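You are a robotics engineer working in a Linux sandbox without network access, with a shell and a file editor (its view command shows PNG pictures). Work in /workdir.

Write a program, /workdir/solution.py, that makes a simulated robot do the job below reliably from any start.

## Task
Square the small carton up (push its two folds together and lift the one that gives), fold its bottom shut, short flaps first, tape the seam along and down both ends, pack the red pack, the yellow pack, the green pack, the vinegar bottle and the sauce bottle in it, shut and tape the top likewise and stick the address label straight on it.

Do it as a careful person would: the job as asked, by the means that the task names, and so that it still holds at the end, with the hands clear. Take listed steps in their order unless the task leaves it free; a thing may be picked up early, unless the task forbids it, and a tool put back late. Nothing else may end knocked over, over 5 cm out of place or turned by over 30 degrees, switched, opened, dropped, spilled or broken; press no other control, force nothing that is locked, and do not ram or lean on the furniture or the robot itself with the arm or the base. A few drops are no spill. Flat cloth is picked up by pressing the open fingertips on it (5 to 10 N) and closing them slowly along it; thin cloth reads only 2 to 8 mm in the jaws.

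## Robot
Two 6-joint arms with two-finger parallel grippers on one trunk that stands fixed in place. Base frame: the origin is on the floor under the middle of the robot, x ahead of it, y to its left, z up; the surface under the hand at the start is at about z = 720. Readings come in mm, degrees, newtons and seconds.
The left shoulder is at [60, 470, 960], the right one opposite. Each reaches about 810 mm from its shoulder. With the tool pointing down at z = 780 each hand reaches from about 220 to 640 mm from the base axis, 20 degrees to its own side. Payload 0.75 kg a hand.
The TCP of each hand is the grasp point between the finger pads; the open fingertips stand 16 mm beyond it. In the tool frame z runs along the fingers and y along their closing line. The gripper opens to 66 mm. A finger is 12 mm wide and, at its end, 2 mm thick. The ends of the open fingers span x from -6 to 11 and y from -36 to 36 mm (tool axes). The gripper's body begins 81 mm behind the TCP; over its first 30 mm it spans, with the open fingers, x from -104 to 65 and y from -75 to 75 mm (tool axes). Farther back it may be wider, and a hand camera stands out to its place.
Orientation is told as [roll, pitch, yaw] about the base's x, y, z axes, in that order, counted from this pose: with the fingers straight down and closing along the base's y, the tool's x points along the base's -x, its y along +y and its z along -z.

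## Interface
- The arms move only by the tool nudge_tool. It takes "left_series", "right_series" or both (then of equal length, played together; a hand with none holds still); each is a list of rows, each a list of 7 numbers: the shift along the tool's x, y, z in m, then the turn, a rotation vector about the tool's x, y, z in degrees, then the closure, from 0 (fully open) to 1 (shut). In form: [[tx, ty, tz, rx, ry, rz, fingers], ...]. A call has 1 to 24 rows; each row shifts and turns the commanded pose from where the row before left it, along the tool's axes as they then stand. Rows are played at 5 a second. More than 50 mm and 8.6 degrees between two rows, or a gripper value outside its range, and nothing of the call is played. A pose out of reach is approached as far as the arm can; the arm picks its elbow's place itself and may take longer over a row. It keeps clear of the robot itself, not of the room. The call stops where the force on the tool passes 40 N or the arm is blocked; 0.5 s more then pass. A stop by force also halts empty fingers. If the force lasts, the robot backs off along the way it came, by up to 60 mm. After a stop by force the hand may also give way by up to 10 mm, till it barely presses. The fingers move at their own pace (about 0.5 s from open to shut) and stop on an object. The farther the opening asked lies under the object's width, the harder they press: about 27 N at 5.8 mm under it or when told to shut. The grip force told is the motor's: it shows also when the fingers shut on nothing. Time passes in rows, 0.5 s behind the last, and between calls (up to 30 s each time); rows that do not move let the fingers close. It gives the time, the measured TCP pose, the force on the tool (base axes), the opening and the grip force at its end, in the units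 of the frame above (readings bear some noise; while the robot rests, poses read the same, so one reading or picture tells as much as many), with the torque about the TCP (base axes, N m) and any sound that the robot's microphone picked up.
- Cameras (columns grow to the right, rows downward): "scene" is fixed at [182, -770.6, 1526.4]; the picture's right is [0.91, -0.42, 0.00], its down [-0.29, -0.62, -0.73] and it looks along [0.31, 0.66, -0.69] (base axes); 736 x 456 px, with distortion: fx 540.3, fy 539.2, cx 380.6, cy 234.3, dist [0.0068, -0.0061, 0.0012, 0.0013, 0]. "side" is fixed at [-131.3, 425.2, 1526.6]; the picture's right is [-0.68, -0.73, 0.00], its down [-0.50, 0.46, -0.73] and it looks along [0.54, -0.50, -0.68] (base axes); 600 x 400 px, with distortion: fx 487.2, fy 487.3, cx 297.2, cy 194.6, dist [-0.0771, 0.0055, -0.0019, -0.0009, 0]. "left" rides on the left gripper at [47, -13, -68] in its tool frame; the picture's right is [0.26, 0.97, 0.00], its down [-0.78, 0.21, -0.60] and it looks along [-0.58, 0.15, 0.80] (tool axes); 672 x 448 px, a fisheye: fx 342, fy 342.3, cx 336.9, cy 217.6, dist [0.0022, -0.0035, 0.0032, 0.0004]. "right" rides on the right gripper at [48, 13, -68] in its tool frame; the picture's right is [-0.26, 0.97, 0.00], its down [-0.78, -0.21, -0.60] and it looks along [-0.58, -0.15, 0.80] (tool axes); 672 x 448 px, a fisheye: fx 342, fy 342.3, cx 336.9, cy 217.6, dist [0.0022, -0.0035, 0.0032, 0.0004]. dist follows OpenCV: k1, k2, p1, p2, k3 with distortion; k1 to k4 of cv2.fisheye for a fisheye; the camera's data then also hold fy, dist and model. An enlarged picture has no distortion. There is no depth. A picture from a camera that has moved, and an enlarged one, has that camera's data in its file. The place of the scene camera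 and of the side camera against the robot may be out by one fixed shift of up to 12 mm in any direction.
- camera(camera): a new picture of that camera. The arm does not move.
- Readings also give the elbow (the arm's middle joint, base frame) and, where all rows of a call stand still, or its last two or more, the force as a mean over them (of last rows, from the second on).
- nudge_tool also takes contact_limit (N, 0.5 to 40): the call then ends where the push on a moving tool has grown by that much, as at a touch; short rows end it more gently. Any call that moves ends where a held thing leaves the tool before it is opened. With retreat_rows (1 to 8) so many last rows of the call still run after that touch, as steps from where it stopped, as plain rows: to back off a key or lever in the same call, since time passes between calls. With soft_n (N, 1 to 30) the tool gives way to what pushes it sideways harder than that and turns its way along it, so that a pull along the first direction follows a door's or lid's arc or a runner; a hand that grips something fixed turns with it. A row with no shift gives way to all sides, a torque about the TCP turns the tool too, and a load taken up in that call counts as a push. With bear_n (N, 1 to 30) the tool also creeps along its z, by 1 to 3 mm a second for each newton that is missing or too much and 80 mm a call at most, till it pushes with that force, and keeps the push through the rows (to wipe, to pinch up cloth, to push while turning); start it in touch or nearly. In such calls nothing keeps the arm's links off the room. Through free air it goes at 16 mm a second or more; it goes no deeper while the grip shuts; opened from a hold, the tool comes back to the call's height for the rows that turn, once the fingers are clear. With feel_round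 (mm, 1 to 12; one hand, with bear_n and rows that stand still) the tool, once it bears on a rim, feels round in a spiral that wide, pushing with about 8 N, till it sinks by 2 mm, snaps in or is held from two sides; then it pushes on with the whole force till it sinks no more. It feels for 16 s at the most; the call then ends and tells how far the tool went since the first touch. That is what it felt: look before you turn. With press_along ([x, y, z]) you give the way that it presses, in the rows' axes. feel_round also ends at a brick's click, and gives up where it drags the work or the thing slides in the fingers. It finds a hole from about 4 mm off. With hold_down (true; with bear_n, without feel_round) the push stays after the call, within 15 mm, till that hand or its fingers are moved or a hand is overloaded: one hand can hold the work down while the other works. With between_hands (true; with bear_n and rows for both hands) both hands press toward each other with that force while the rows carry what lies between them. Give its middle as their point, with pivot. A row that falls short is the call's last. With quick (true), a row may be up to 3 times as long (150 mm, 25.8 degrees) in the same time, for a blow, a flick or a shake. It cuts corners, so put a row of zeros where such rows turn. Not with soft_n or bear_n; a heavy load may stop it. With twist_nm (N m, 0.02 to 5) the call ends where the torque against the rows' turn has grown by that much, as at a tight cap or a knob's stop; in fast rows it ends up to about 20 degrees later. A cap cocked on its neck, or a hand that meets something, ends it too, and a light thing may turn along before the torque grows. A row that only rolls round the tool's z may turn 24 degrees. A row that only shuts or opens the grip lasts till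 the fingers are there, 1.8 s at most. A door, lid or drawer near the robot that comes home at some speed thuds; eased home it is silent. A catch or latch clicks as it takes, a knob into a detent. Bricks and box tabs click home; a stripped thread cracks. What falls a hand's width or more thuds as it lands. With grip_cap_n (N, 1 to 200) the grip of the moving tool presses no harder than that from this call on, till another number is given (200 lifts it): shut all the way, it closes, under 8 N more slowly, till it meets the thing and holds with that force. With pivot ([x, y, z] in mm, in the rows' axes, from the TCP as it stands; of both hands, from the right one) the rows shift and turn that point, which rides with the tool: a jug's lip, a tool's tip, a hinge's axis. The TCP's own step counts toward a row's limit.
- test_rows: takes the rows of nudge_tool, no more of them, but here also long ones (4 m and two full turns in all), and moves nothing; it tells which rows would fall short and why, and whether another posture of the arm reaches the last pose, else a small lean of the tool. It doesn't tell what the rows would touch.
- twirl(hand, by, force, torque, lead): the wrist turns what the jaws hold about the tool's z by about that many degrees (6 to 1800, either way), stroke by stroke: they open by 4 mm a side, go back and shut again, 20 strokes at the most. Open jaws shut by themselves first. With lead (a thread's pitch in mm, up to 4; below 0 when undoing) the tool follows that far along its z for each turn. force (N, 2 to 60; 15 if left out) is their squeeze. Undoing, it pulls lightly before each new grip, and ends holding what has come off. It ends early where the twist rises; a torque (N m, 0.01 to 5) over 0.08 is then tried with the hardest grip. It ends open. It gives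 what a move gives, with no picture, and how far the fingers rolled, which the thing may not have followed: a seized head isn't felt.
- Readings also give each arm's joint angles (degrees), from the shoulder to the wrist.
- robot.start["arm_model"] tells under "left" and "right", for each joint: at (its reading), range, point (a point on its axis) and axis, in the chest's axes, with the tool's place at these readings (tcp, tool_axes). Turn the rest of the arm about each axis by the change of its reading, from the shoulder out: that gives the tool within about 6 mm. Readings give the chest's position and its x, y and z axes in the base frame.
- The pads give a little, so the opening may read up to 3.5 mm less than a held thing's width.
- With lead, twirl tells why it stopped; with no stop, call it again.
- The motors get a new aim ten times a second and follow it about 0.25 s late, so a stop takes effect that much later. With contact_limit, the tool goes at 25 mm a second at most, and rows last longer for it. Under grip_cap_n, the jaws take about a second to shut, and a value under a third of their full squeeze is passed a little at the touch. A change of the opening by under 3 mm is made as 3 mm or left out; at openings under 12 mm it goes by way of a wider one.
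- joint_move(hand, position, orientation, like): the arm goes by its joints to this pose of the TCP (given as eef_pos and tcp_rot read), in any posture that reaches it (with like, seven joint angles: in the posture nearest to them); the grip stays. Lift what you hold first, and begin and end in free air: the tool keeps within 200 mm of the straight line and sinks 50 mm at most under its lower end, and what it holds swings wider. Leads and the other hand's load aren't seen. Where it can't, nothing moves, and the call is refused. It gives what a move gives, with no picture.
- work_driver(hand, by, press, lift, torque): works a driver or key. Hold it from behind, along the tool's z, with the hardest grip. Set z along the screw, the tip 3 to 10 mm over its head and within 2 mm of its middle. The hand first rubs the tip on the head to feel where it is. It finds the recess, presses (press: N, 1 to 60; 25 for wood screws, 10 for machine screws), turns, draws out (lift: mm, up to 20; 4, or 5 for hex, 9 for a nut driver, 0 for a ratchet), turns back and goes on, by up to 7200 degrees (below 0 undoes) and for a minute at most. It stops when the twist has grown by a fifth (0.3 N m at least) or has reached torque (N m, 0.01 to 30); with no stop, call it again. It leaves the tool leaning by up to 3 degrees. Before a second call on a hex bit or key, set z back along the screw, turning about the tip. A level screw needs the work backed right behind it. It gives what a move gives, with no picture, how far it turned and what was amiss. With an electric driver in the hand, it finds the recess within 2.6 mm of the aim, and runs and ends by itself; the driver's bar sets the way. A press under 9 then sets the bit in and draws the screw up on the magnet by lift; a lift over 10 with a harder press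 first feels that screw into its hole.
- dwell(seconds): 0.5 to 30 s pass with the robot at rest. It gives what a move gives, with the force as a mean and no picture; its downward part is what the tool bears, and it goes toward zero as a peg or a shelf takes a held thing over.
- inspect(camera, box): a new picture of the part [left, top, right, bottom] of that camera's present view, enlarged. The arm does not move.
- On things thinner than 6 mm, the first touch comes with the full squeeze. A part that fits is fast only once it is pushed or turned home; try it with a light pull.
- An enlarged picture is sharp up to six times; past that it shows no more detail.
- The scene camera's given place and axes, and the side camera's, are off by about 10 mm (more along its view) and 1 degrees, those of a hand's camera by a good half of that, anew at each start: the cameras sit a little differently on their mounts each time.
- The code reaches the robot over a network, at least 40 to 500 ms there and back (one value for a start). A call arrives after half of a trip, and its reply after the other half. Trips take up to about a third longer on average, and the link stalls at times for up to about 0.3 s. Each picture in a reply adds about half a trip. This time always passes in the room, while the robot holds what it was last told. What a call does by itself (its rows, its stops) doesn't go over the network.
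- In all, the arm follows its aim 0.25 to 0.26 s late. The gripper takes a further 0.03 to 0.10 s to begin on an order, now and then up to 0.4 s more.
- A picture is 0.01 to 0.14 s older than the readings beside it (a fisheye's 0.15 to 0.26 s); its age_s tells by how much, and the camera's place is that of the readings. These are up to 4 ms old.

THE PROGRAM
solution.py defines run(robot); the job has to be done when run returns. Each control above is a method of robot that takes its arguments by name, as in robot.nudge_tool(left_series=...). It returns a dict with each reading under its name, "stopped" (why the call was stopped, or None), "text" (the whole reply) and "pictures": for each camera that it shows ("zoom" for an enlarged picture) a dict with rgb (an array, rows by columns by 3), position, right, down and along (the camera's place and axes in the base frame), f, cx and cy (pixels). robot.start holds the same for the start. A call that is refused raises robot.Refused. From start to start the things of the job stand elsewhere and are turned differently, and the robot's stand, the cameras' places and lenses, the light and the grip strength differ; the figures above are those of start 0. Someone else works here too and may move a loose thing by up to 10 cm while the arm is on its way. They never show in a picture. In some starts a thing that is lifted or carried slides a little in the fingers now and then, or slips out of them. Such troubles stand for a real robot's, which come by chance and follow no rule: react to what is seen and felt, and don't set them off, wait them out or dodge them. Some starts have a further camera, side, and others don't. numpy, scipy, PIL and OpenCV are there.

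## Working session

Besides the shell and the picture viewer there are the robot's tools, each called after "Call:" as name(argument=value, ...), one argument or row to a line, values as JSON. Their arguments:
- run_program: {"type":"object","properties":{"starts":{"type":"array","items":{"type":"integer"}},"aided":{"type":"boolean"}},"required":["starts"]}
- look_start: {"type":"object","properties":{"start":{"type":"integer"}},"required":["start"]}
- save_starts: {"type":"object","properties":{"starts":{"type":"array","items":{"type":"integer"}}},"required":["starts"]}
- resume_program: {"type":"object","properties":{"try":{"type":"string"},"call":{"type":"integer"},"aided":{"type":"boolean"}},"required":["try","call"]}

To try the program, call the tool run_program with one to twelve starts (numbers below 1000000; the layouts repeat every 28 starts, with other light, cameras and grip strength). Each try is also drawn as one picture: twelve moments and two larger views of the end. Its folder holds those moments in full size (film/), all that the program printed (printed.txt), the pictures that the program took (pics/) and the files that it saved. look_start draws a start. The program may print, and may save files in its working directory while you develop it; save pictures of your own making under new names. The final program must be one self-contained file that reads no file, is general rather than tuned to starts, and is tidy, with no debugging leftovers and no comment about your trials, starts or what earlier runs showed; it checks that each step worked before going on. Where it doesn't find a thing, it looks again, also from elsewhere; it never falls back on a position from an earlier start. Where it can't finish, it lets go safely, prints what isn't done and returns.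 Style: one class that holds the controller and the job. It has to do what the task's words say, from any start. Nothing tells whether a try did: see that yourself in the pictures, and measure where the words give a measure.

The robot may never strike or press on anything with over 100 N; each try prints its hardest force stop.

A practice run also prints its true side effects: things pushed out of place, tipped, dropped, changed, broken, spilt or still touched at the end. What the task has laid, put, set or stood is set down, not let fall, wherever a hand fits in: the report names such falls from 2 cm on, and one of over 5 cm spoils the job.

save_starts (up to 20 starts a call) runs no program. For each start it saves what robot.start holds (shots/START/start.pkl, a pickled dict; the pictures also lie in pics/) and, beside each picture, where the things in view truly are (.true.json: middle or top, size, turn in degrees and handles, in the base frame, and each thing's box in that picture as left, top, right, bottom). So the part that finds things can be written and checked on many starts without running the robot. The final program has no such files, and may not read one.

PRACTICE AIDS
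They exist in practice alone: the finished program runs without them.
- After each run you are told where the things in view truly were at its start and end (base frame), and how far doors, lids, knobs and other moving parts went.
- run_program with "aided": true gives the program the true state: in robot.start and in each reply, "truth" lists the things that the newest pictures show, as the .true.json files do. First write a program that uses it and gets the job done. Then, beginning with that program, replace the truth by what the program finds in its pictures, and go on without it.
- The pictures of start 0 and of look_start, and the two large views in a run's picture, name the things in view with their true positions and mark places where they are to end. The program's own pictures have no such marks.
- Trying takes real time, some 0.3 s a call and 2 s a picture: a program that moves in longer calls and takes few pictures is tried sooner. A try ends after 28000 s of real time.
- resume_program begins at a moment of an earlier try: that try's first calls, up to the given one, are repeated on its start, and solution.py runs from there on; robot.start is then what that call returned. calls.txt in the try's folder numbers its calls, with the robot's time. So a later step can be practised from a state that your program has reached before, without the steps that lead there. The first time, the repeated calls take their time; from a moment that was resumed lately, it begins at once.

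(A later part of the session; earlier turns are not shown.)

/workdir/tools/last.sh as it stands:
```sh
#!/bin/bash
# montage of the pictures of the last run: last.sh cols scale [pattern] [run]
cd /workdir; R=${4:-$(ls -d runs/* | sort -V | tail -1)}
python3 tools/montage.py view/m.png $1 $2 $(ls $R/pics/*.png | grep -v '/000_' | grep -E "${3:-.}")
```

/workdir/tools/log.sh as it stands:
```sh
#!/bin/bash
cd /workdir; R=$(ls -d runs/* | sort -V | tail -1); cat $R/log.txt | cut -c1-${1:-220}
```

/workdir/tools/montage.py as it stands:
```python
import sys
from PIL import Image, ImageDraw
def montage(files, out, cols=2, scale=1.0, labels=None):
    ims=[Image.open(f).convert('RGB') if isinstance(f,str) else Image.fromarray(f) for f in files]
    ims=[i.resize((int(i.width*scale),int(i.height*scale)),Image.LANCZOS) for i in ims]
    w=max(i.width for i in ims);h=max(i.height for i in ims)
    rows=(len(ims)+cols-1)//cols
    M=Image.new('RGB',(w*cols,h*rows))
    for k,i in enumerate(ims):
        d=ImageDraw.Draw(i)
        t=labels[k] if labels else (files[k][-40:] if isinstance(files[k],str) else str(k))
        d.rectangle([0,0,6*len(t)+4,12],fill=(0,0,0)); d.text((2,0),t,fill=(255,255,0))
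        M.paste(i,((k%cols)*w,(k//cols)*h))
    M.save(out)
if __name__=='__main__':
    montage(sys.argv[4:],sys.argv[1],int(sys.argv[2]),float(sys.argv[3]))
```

```bash
cd /workdir; tools/log.sh 200 | tail -42; tools/last.sh 3 0.7 scene
```

```text
     bbf:0.0 fbf:0.9 ftf:0.8 lbf:-0.0 lw:84.7 rbf:-0.0 rw:84.7 [([300.0, -100.0, 864.0], -48.0, 90)]
     bbf:0.0 fbf:0.9 ftf:0.8 lbf:-0.0 lw:84.7 rbf:-0.0 rw:84.7 [([300.0, -100.0, 864.0], -48.0, 90)]
[361.5 -53.  864. ] [ 0.7 -0.7  0. ]
left margin 37.20327014006836 [ 61.4  10.8  81.4   2.4  64.8 104.7] [ 59.5  26.9  77.4   3.6  52.8 101.7]
t152 l p[ 288.3   37.2 1050.6] e[-1.   3.4  2.2] er[ 0.1 -0.1 -0.3] F[-1.4  2.9 -0.7] w65.3 g0 q[ 61  10  82   2  65 104]
right margin 34.585774743663535 [32.6 26.  58.4 22.8 91.4 -9.8] [ 40.5  26.4  78.1  23.6  69.9 -10.4]
t153 r p[ 434.1 -139.3 1052. ] e[-2.6 -2.2  3. ] er[-0.  -0.1 -0.1] F[-4.1 -3.  -1.7] w0.0 g24 q[ 33  25  59  23  91 -10]
20 t160  l e[-1.4 -1.7  1.8] F[-9.5 -0.4  1.5] r e[1.6 0.7 2.9] F[5.8 2.8 0.5] | short 18.1 19.6 long 0.9 0.0 shear 84.8 at [360.  -51.5] -48.0 90
44 t164  l e[ 0.2 -3.7  1.7] F[-8.  -0.3  4.2] r e[0.8 1.1 2.1] F[3.9 8.1 5.2] | short 43.7 46.0 long -1.3 -1.6 shear 85.0 at [359.5 -52. ] -48.0 90
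75 t168  l e[ 0.7 -1.4  1.9] F[-5.2 -0.2  4. ] r e[2.4 0.8 1.9] F[1.8 1.2 9.7] | short 75.0 78.8 long -1.5 -2.4 shear 87.1 at [360.5 -52. ] -49.0 90
98 t170  l e[ 0.1 -0.4 -1.4] F[ 3.2 -0.9  4.8] r e[ 3.3  0.4 -0.8] F[1.1 0.9 4.9] | short 102.1 107.3 long -1.5 -1.5 shear 87.7 at [360.5 -51.5] -49.0 90
 t178  l e[-0.7 -0.  -4. ] F[ 1.4 -0.5  4. ] r e[ 0.1  0.9 -1.8] F[-1.  -4.5 -2.3] | short 105.1 62.5 long -1.5 -1.4 shear 88.4 at [359.5 -52. ] -49.0 90
right margin 25.76080282636933 [  22.2   23.1   80.3   61.   100.2 -105.1] [ 24.2  37.   77.9  60.6  93.  -34.3]
t180 r p[ 374.6 -155.5 1056.7] e[ 2.3  1.1 -2. ] er[-0.2  0.   0.3] F[ 4.   1.8 -0.7] w36.0 g0 q[  22   24   79   61  101 -105]
((5, 66), -8) t184  l e[-0.9  1.9 -5.2] F[0.  0.6 3.3] r e[2.7 1.5 1.9] F[ 0.7 -1.2 18.2] | short 106.3 107.6 long -1.5 -1.4 shear 88.4 at [361. -51.] -49.0 90
((15, 66), -5) t186  l e[-0.9  2.2 -5.5] F[-0.   1.5  4.2] r e[1.  2.9 1.5] F[-1.1 -2.4  9.1] | short 106.7 103.9 long -1.5 -1.4 shear 88.4 at [361. -51.] -49.0 90
((25, 66), -3) t187  l e[-1.1  1.3 -5.4] F[ 0.5 -0.3  3.8] r e[-0.7  3.5  1.4] F[-1.5 -0.5  8.5] | short 106.9 100.7 long -1.2 -1.4 shear 88.4 at [360.5 -51. ] -49.0 90
((35, 66), 0) t189  l e[-1.2  0.7 -5.6] F[ 1.3 -0.7  3. ] r e[-2.   3.7 -0.1] F[ 0.2 -0.3  8.6] | short 107.1 98.7 long 5.8 -1.4 shear 88.4 at [360.  -51.5] -49.0 90
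((45, 62), 1) t190  l e[-0.6  5.3 -6. ] F[-0.6  2.1  2.8] r e[-3.   4.8 -1.8] F[-1.7 -5.7 15.1] | short 107.1 97.8 long 13.2 -1.4 shear 88.7 at [363.5 -47. ] -50.0 90
((55, 58), 2) t192  l e[-0.4  6.8 -6.3] F[-0.2  1.8  3.4] r e[-4.5  4.2  0.2] F[-1.7 -4.2 17.8] | short 107.2 96.0 long 23.9 -1.4 shear 90.3 at [366.5 -45.5] -52.0 90
((65, 53), 3) t193  l e[-0.5  6.7 -6.5] F[1.1 0.2 3. ] r e[-5.9  2.9  0.3] F[-3.9 -4.  17.8] | short 107.5 94.5 long 34.3 -1.4 shear 90.9 at [368.  -44.5] -53.0 90
((75, 47), 5) t195  l e[-0.7  6.1 -6.6] F[-0.3  0.9  2.5] r e[-7.7  2.6 -0.9] F[-2.3 -5.  16.3] | short 107.7 94.1 long 46.5 -1.4 shear 91.0 at [367.5 -44.5] -53.0 90
((85, 41), 6) t196  l e[-0.8  5.5 -6.8] F[0.7 1.1 2.8] r e[-8.9  2.4 -1.9] F[-4.2 -4.4 16.2] | short 107.9 94.5 long 57.7 -1.4 shear 91.1 at [367. -45.] -53.0 90
 t199  l e[-0.3 -0.9 -0. ] F[ 1.1 -0.1 -2.3] r e[-8.7  2.7 -2.1] F[-2.4 -2.4 14.9] | short 86.7 94.4 long 58.0 -1.4 shear 91.4 at [367.5 -44.5] -53.0 90
left margin 33.99811372394282 [ 47.8  20.2  67.4  17.5  62.7 -12.8] [61.  24.2 83.7 -6.5 40.6 11.7]
t202 l p[ 393.1   22.4 1072.8] e[-2.   1.7  4.2] er[ 0.1 -0.   0.1] F[-4.2  4.4 -2.1] w35.6 g0 q[ 48  20  67  17  63 -12]
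(-12, 15, 66, 58) t204  l e[1.8 0.2 0.1] F[-0.4  0.1  1.9] r e[-8.7  2.7 -2.2] F[-1.8 -3.2 14.8] | short 86.5 94.4 long 58.0 -1.4 shear 91.6 at [368. -44.] -53.0 90
(0, 15, 66, 58) t206  l e[ 0.8  1.  -5.1] F[7.5 1.3 0.5] r e[-8.7  2.7 -2.2] F[-2.3 -3.2 15.2] | short 86.5 94.4 long 58.0 -0.7 shear 91.7 at [368. -44.] -53.0 90
(10, 15, 66, 58) t207  l e[ 0.5  3.1 -5. ] F[ 5.1  4.4 -1.7] r e[-8.7  2.7 -2.2] F[-2.6 -4.4 15.2] | short 86.5 94.4 long 58.1 7.1 shear 91.7 at [368. -44.] -53.0 90
(20, 15, 66, 57) t209  l e[-0.1  3.4 -2.9] F[5.5 6.6 2.9] r e[-8.9  2.4 -2.2] F[-2.3 -5.5 14.7] | short 87.6 94.4 long 59.2 12.1 shear 90.1 at [365.  -46.5] -52.0 90
(30, 15, 66, 56) t211  l e[0.3 4.2 1.2] F[-0.7  5.7  4.2] r e[-8.8  2.2 -2.3] F[-1.7 -5.2 15.1] | short 88.9 94.4 long 60.7 13.5 shear 87.4 at [360.5 -49.5] -49.0 90
(40, 15, 66, 55) t212  l e[ 1.4 12.4  0.5] F[-2.2  6.3  8.7] r e[-8.6  2.1 -2.4] F[-2.  -6.4 15.5] | short 88.9 94.4 long 60.7 14.5 shear 87.4 at [360.5 -50.5] -49.0 90
(50, 12, 66, 54) t214  l e[ 2.2 20.2  0.8] F[-0.4  7.6  9.1] r e[-8.7  2.  -2.4] F[-1.2 -7.1 16.1] | short 88.9 94.4 long 60.8 13.5 shear 87.4 at [360.5 -50.5] -49.0 90
(55, 0, 64, 53) t215  l e[ 0.1 26.  -9.9] F[-4.6  5.2  3.1] r e[-8.4  2.  -2.4] F[-1.9 -4.6 16.7] | short 88.9 94.4 long 60.8 6.2 shear 87.4 at [360.5 -50.5] -49.0 90
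 t217  l e[ -0.5  19.5 -11.1] F[-3.2  3.9  1.9] r e[-3.8  2.5  2.7] F[0.7 0.1 1.2] | short 88.8 92.6 long 52.2 4.5 shear 87.4 at [359.5 -58. ] -45.0 90
 t219  l e[ -2.3   1.5 -14. ] F[-0.8  0.5  2.1] r e[0.5 0.2 0.1] F[-2.8 -4.8 -0.1] | short 88.2 81.4 long 32.9 1.3 shear 87.5 at [357.5 -77.5] -36.0 90
(65, 0, 56, 52) t222  l e[ -5.4   1.9 -20.8] F[0.5 0.4 8.5] r e[1.5 1.3 2.5] F[-0.3  0.3 -2.2] | short 90.9 81.4 long 32.7 1.3 shear 87.5 at [354.5 -80.5] -35.0 90
(75, 0, 50, 52) t223  l e[ -4.3   3.  -11.4] F[-0.5  0.  18. ] r e[1.5 1.3 3. ] F[-0.1 -0.  -1.6] | short 90.0 81.3 long 32.6 -0.7 shear 87.6 at [353.5 -82. ] -35.0 90
(85, 0, 46, 52) t225  l e[-2.7  1.6 -2.2] F[-4.5 -0.2 27. ] r e[1.4 1.3 3.6] F[ 1.3  0.7 -1.4] | short 89.1 81.3 long 32.6 -2.5 shear 87.5 at [350.5 -85.5] -35.0 90
(92, 0, 46, 52) t226  l e[-0.6 -1.   4.9] F[-2.1 -1.3 32.2] r e[1.4 1.3 4. ] F[ 0.7  1.2 -1.8] | short 88.5 81.3 long 32.6 -3.1 shear 87.5 at [348.5 -89. ] -35.0 90
 t230  l e[-0.7 -1.1  4.8] F[-0.9 -0.8 31.7] r e[-0.1 -1.5 -3.7] F[-0.3  0.1 -0.2] | short 88.5 81.2 long 32.6 -3.0 shear 87.5 at [348.5 -89. ] -35.0 90
```

```bash
cd /workdir; ls; wc -l *.py tools/*; ls runs | tail -20
```

```text
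__pycache__
arm.py
boxlib.py
dev.py
gunlib.py
kin.py
pics
plan.py
runs
shots
solution.py
st.pkl
st026.pkl
st030.pkl
st032.pkl
st036.pkl
st038.pkl
st039.pkl
st041.pkl
st041a.pkl
st042.pkl
st043.pkl
st045.pkl
st048.pkl
st051.pkl
start0
tools
view
   78 arm.py
   19 boxlib.py
  115 dev.py
   21 gunlib.py
   31 kin.py
   76 plan.py
   52 solution.py
   38 tools/exp026.py
    4 tools/last.sh
   11 tools/layout.py
    2 tools/lg.sh
    2 tools/log.sh
   16 tools/montage.py
   17 tools/ortho.py
   14 tools/plot.py
  496 total
032_start13
033_start13
034_start13
035_start13
036_start13
037_start13
038_start13
039_start13
040_start13
041_start13
042_start13
043_start13
044_start13
045_start13
046_start13
047_start13
048_start13
049_start13
050_start13
051_start13
```

```bash
cd /workdir; cat dev.py kin.py arm.py
```

```text
"""Development helpers (not part of the final program)."""
import numpy as np, json, pickle
from scipy.spatial.transform import Rotation as Rot
np.set_printoptions(precision=1,suppress=True,linewidth=160)
R0=np.diag([-1.,1,-1])
def unit(v):
    v=np.asarray(v,float); return v/np.linalg.norm(v)
def rpy2R(r): return Rot.from_euler('xyz',r,degrees=True).as_matrix()@R0
def R2rpy(R): return Rot.from_matrix(R@R0).as_euler('xyz',degrees=True)
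def rv(v): return Rot.from_rotvec(v,degrees=True).as_matrix()
def Rz(a): return rv([0,0,a])
def Ry(a): return rv([0,a,0])
def Rx(a): return rv([a,0,0])
def logR(R): return Rot.from_matrix(R).as_rotvec(degrees=True)
def frame(z,y=None,x=None):
    z=unit(z)
    if y is not None:
        y=unit(np.asarray(y,float)-z*(z@y)); x=np.cross(y,z)
    else:
        x=unit(np.asarray(x,float)-z*(z@x)); y=np.cross(z,x)
    return np.column_stack([x,y,z])
class Dev:
    def __init__(s,robot,cmd=None):
        s.robot=robot; s.r=robot.start; s.n=0
        s.cmd={h:s.pose(h) for h in('left','right')}
        s.grip={h:(0. if s.r[h+'_width']>64 else 1-s.r[h+'_width']/66 if s.r[h+'_gripper_force']<2 else 1.) for h in('left','right')}
        s.T={}; s.upd(s.r)
    def upd(s,r):
        for t in r.get('truth',[]): s.T[t['name']]=t
    def pose(s,h): return np.array(s.r[h+'_eef_pos'],float),rpy2R(s.r[h+'_tcp_rot'])
    def rows(s,h,way,grip):
        p,R=s.cmd[h]; out=[]
        for (q,Q),g in zip(way,grip):
            out.append([*(R.T@(q-p)/1000),*logR(R.T@Q),g]); p,R=q,Q
        return [[float(x) for x in r] for r in out]
    def path(s,ways,grips=None,quiet=False,**kw):
        n=len(next(iter(ways.values())))
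        for i in range(0,n,24):
            a={}
            for h,w in ways.items():
                g=(grips or {}).get(h,s.grip[h]); g=[g]*n if np.isscalar(g) else g
                a[h+'_series']=s.rows(h,w[i:i+24],g[i:i+24]); s.grip[h]=g[min(i+23,n-1)]
                s.cmd[h]=w[min(i+23,n-1)]
            s.r=s.robot.nudge_tool(**a,**kw); s.upd(s.r)
            if not quiet: s.show(ways)
            if s.r['stopped']:
                for h in ways: s.cmd[h]=s.pose(h)
                break
        return s.r
    def show(s,hands=('left','right')):
        r=s.r
        for h in hands:
            p,R=s.pose(h)
            print(f"t{r['t']:.0f} {h[0]} p{p} e{p-s.cmd[h][0]} er{logR(R@s.cmd[h][1].T)} F{np.array(r[h+'_force'])} w{r[h+'_width']} g{r[h+'_gripper_force']} q{np.array(r[h+'_joint angles']).round().astype(int)}",r['stopped'] or '')
        for k,v in r.items():
            if not k.startswith(('left_','right_','chest','left j','right j')) and k not in('t','text','stopped','truth','pictures'): print('   ',k,v)
    def go(s,left=None,right=None,step=40,turn=7,grips=None,**kw):
        tg={h:v for h,v in(('left',left),('right',right)) if v is not None}; n=1
        for h,(p,R) in list(tg.items()):
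            p0,Ra=s.cmd[h]; p=p0 if p is None else np.array(p,float); R=Ra if R is None else R; tg[h]=(p,R)
            n=max(n,int(np.ceil(np.linalg.norm(p-p0)/step)),int(np.ceil(np.linalg.norm(logR(Ra.T@R))/turn)))
        ways={}
        for h,(p,R) in tg.items():
            p0,Ra=s.cmd[h]; w=logR(Ra.T@R)
            ways[h]=[(p0+(p-p0)*k/n,Ra@rv(w*k/n)) for k in range(1,n+1)]
        return s.path(ways,grips,**kw)
    def setgrip(s,h,g,n=3,**kw): return s.path({h:[s.cmd[h]]*n},{h:g},**kw)
    def cam(s,c):
        r=s.robot.camera(camera=c); s.upd(r); return r
    def zoom(s,c,box):
        r=s.robot.inspect(camera=c,box=[int(b) for b in box]); s.upd(r); return r
    def zoomat(s,c,P,half):
        cam=s.robot.start['pictures'][c] if c in s.robot.start.get('pictures',{}) and c in('scene','side') else CAMS[c]
        u,v=project(cam,[P])[0]; H,W=cam['rgb'].shape[:2]
        return s.zoom(c,[max(0,u-half*1.6),max(0,v-half),min(W,u+half*1.6),min(H,v+half)])
    def truth(s,*keys):
        for t in s.r.get('truth',[]):
            if any(k in t['name'] for k in keys): print('   ',{k:v for k,v in t.items() if k not in('box','moves','shut_open','handles')})
CAMS={}
def project(cam,P):
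    P=np.atleast_2d(np.asarray(P,float))-np.array(cam['position'])
    X=P@np.array([cam['right'],cam['down'],cam['along']]).T
    x,y=X[:,0]/X[:,2],X[:,1]/X[:,2]; m=cam.get('model'); f=cam['f']; fy=cam.get('fy',f)
    if m=='fisheye':
        r=np.hypot(X[:,0],X[:,1]); th=np.arctan2(r,X[:,2]); k=cam['dist']
        td=th*(1+k[0]*th**2+k[1]*th**4+k[2]*th**6+k[3]*th**8); x,y=X[:,0]/r*td,X[:,1]/r*td
    elif m=='radial':
        k1,k2,p1,p2,k3=cam['dist']; r2=x*x+y*y; d=1+k1*r2+k2*r2**2+k3*r2**3
        x,y=x*d+2*p1*x*y+p2*(r2+2*x*x),y*d+p1*(r2+2*y*y)+2*p2*x*y
    return np.column_stack([f*x+cam['cx'],fy*y+cam['cy']])
def settle(d,tg,n=2,tol=1.5,**kw):
    """tg: hand->(p,R); move and correct by the readings"""
    d.go(**tg,quiet=True,**kw)
    for i in range(n):
        new={}
        for h,(p,R) in tg.items():
            q,Q=d.pose(h); e=np.array(p)-q; er=logR(R@Q.T)
            if np.linalg.norm(e)>tol or np.linalg.norm(er)>1: new[h]=(d.cmd[h][0]+e*.8,rv(er*.8)@d.cmd[h][1])
        if not new: break
        d.go(**new,quiet=True)
    for h,(p,R) in tg.items():
        q,Q=d.pose(h); print('settled',h,q,'err',q-p,logR(Q@R.T),'cmd-',d.cmd[h][0]-p,'F',np.array(d.r[h+'_force']))
def ang(d):
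    print('    ',{t['name'].replace('small carton ',''):t['now'] for t in d.r.get('truth',[]) if 'now' in t},[(t['centre'],t['yaw'],t['tilt']) for t in d.r.get('truth',[]) if t['name']=='small carton'])
import sys as _sys
def tolog():
    _sys.stdout=open('log.txt','w',buffering=1)
def ang(d):
    sh=lambda n:''.join(w[0] for w in n.split()[2:])
    print('    ',' '.join(f"{sh(t['name'])}:{t['now']:.1f}" for t in sorted(d.r.get('truth',[]),key=lambda t:t['name']) if 'now' in t),[(t['centre'],t['yaw'],t['tilt']) for t in d.r.get('truth',[]) if t['name']=='small carton'])
Z=np.array([0,0,1.])
def look(d,c='scene'):
    d.cam(c); sh=lambda n:''.join(w[0] for w in n.split()[2:])
    r=d.cam(c) if False else None
    print('    ',' '.join(f"{sh(t['name'])}:{t['now']:.1f}" for t in sorted(d.T.values(),key=lambda t:t['name']) if 'now' in t and abs(t['now'])>.3 and sh(t['name']) not in('bw',)),[(t['centre'],t['yaw'],t['tilt']) for t in d.T.values() if t['name']=='small carton'])
import numpy as np
from dev import *
L1=np.hypot(300,59.55); A1=np.degrees(np.arctan2(59.55,300)); L2=300.; L3=199.7
SIDE={'left':1,'right':-1}
def q6(r,h): return np.array(r[h+'_joint angles'],float)[[0,1,3,4,5,6]]
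def chain(h,q):
    """joint points, axes, tcp, R"""
    s=SIDE[h]; S=np.array([60,470.*s,960])
    A=Rz(-s*q[0]); B=A@Ry(q[1]); E=S+B@[59.55,0,300]
    C=B@Ry(q[2]-90); W=E+C@[L2,0,0]
    D=C@Rx(SG[h][0]*q[3]); F=D@Ry(q[4]); G=F@Rx(SG[h][1]*q[5])
    R=np.column_stack([-G[:,2],G[:,1],G[:,0]])
    pts=[S,S,E,W,W,W]; ax=[-s*Z,A[:,1],A[:,1],SG[h][0]*C[:,0],D[:,1],SG[h][1]*F[:,0]]
    return np.array(pts),np.array(ax),W+L3*G[:,0],R
SG={'left':(-1,-1),'right':(1,1)}
def fk(h,q): return chain(h,q)[2:]
def ik(h,p,R,like=None):
    s=SIDE[h]; W=np.array(p)-L3*R[:,2]-[60,470*s,960]
    az=np.degrees(np.arctan2(W[1],W[0])); r=np.hypot(W[0],W[1]); d=np.hypot(r,W[2])
    if d>L1+L2: return None
    el=np.degrees(np.arctan2(W[2],r)); a=np.degrees(np.arccos((L1*L1+d*d-L2*L2)/(2*L1*d))); b=np.degrees(np.arccos((L2*L2+d*d-L1*L1)/(2*L2*d)))
    q2=90-(el+a)-A1; q3=90-q2-(el-b)
    C=Rz(az)@Ry(q2+q3-90); G=np.column_stack([R[:,2],R[:,1],-R[:,0]]); M=C.T@G
    q5=np.degrees(np.arccos(np.clip(M[0,0],-1,1))); q4=np.degrees(np.arctan2(M[1,0],-M[2,0])); q6_=np.degrees(np.arctan2(M[0,1],M[0,2]))
    w=lambda x:(x+180)%360-180
    c=[np.array([-s*az,q2,q3,SG[h][0]*w(q4+k),sg*q5,SG[h][1]*w(q6_+k)]) for k,sg in((0,1),(180,-1))]
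    return c[0] if like is None else min(c,key=lambda x:np.abs(x-like)[3:].sum())
def jac(h,q):
    P,A,t,R=chain(h,q)
    return np.vstack([np.cross(A,t-P).T/1000,A.T])
LO=np.array([-175,-104,2,-175,-105,-175.]); HI=np.array([175,70,178,175,126,175.])
from kin import *
KP=np.array([81,300,350,60,100,30.])
FR=np.array([.2,.68,.5,.25,.22,.18])
def grav(h,q):
    P,A,t,R=chain(h,q); g=np.array([0,0,-9.81]); tq=lambda pt,n:np.array([A[i]@np.cross((pt-P[i])/1000,g) if i<n else 0 for i in range(6)])
    return np.array([tq(P[2],2),tq(P[3],3),tq(P[3]+R[:,2]*100,6),tq(P[3]-R[:,0]*30,6)])
SAG=np.array([[0,0,0,0,0,0],[0,0,.277,0,0,0],[0,.208,-.101,.406,.246,0],[0,0,0,0,0,.134]])
def sag(h,q): return (grav(h,q)*SAG).sum(0)
class Bot(Dev):
    def __init__(s,robot,state=None):
        Dev.__init__(s,robot)
        s.des={h:s.pose(h) for h in SIDE}; s.sgn={h:np.zeros(6) for h in SIDE}; s.bias={h:np.zeros(6) for h in SIDE}; s.log=[]
        s.qd={h:s.q(h) for h in SIDE}; s.calls=0; s.push={h:np.zeros(3) for h in SIDE}
        s.trim={h:np.zeros(3) for h in SIDE}
        if state: s.__dict__.update(state)
    def state(s): return {k:__import__('copy').deepcopy(getattr(s,k)) for k in('cmd','des','sgn','bias','qd','grip','T','push','trim')}
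    def q(s,h): return ik(h,*s.pose(h),q6(s.r,h))
    def jmove(s,h,p,R,like=None):
        q=ik(h,p,R,like); pc,Rc=fk(h,q-sag(h,q)-s.bias[h])
        s.r=s.robot.joint_move(hand=h,position=[float(x) for x in pc],orientation=[float(x) for x in R2rpy(Rc)],like=[float(x) for x in np.insert(q,2,0)])
        s.cmd[h]=(pc,Rc); s.des[h]=(np.array(p,float),R); s.qd[h]=s.q(h); s.sgn[h]=np.zeros(6); s.upd(s.r)
    def follow(s,ways,grips=None,free=True,say=False,push=None,servo=None,**kw):
        cw={}
        for h,w in ways.items():
            qp=s.q(h) if free else s.qd[h]; sg=s.sgn[h]; out=[]
            F0=s.push[h]; F1=np.array((push or {}).get(h,F0),float); s.push[h]=F1
            for k,(p,R) in enumerate(w):
                q=ik(h,p,R,qp)
                assert q is not None,('unreachable',h,p)
                if (q<LO).any() or (q>HI).any(): print('LIMIT',h,q)
                sg=np.clip(sg+(q-qp)/.15,-1,1); qp=q
                F=F0+(F1-F0)*(k+1)/len(w); J=jac(h,q)
                dq=(J[:3].T@F+J[3:].T@np.cross(R[:,2]*.016,F))/KP; dq*=min(1,.045/max(1e-9,np.linalg.norm(J[:3]@dq)))
                pc,Rc=fk(h,q+FR*sg-sag(h,q)-s.bias[h]+np.degrees(dq)); out.append((pc+s.trim[h]*(0 if free else 1),Rc))
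            cw[h]=out; s.sgn[h]=sg; s.qd[h]=qp; s.des[h]=w[-1]
        r=s.path(cw,grips,quiet=True,**kw)
        for h in ways:
            e=s.q(h)-s.qd[h]; s.log.append((h,s.qd[h],s.sgn[h],e+s.bias[h]))
            if free or r['stopped']: s.trim[h]=np.zeros(3)
            elif servo is not None:
                for a in servo: s.trim[h]=s.trim[h]+.6*a*(a@(s.des[h][0]-s.pose(h)[0]))
            if r['stopped']: s.push[h]=np.zeros(3); s.des[h]=s.pose(h); s.qd[h]=s.q(h); s.sgn[h]=np.zeros(6)
            elif free and not any('reach' in k for k in r) and np.abs(e).max()<1.5: s.bias[h]=s.bias[h]+s.gain*e
        if say or r['stopped']: s.say(ways)
        return r
    gain=.4
    def say(s,hands):
        r=s.r
        for h in hands:
            p,R=s.pose(h)
            print(f"t{r['t']:.0f} {h[0]} p{p} e{p-s.des[h][0]} er{logR(R@s.des[h][1].T)} F{np.array(r[h+'_force'])} w{r[h+'_width']} g{r[h+'_gripper_force']:.0f} q{s.q(h).round().astype(int)}")
        if r['stopped']: print('   STOP',r['stopped'][:150])
        for k,v in r.items():
            if not k.startswith(('left_','right_','chest','left j','right j','stop')) and k not in('t','text','truth','pictures'): print('   ',k,v)
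    def line(s,h,p,R,n):
        p0,Ra=s.des[h]; w=logR(Ra.T@R)
        return [(p0+(p-p0)*k/n,Ra@rv(w*k/n)) for k in range(1,n+1)]
    def to(s,left=None,right=None,step=32,turn=5.5,grips=None,**kw):
        tg={h:v for h,v in(('left',left),('right',right)) if v is not None}; n=kw.pop('n',1)
        for h,(p,R) in list(tg.items()):
            p0,Ra=s.des[h]; p=p0 if p is None else np.array(p,float); R=Ra if R is None else R; tg[h]=(p,R)
            n=max(n,int(np.ceil(np.linalg.norm(p-p0)/step)),int(np.ceil(np.linalg.norm(logR(Ra.T@R))/turn)))
        return s.follow({h:s.line(h,p,R,n) for h,(p,R) in tg.items()},grips,**kw)
    def by(s,left=None,right=None,**kw):
        return s.to(**{h:(s.des[h][0]+v,None) for h,v in(('left',left),('right',right)) if v is not None},**kw)
    def home(s):
        for h in SIDE: s.jmove(h,s.pose(h)[0]+Z*20,R0)
CAMPOS={'left':np.array([47,-13,-68.]),'right':np.array([48,13,-68.])}
def lookpose(h,eye,target,up=None,px_up=18):
    """tool pose that puts the camera at eye, target px_up degrees above the picture's middle; up = direction of the tool's +x"""
    s=SIDE[h]; ca=unit([-.58,.15*s,.8]); ca=Ry(px_up)@ca
    R=frame(np.array(target,float)-eye,x=np.array(up if up is not None else [-1,0,0.],float))@frame(ca,x=np.array([1.,0,0])).T
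    return np.array(eye,float)-R@CAMPOS[h],R
def handzoom(d,h,P,half):
    p,R=d.pose(h); s=SIDE[h]
    cam=dict(position=p+R@CAMPOS[h],right=R@unit([.26*s,.97,0]),down=R@unit([-.78,.21*s,-.6]),along=R@unit([-.58,.15*s,.8]),f=342,cx=336.9,cy=217.6,model='fisheye',dist=[0,0,0,0])
    u,v=project(cam,[P])[0]
    return d.zoom(h,[max(0,u-half),max(0,v-half),min(672,u+half),min(448,v+half)])
```

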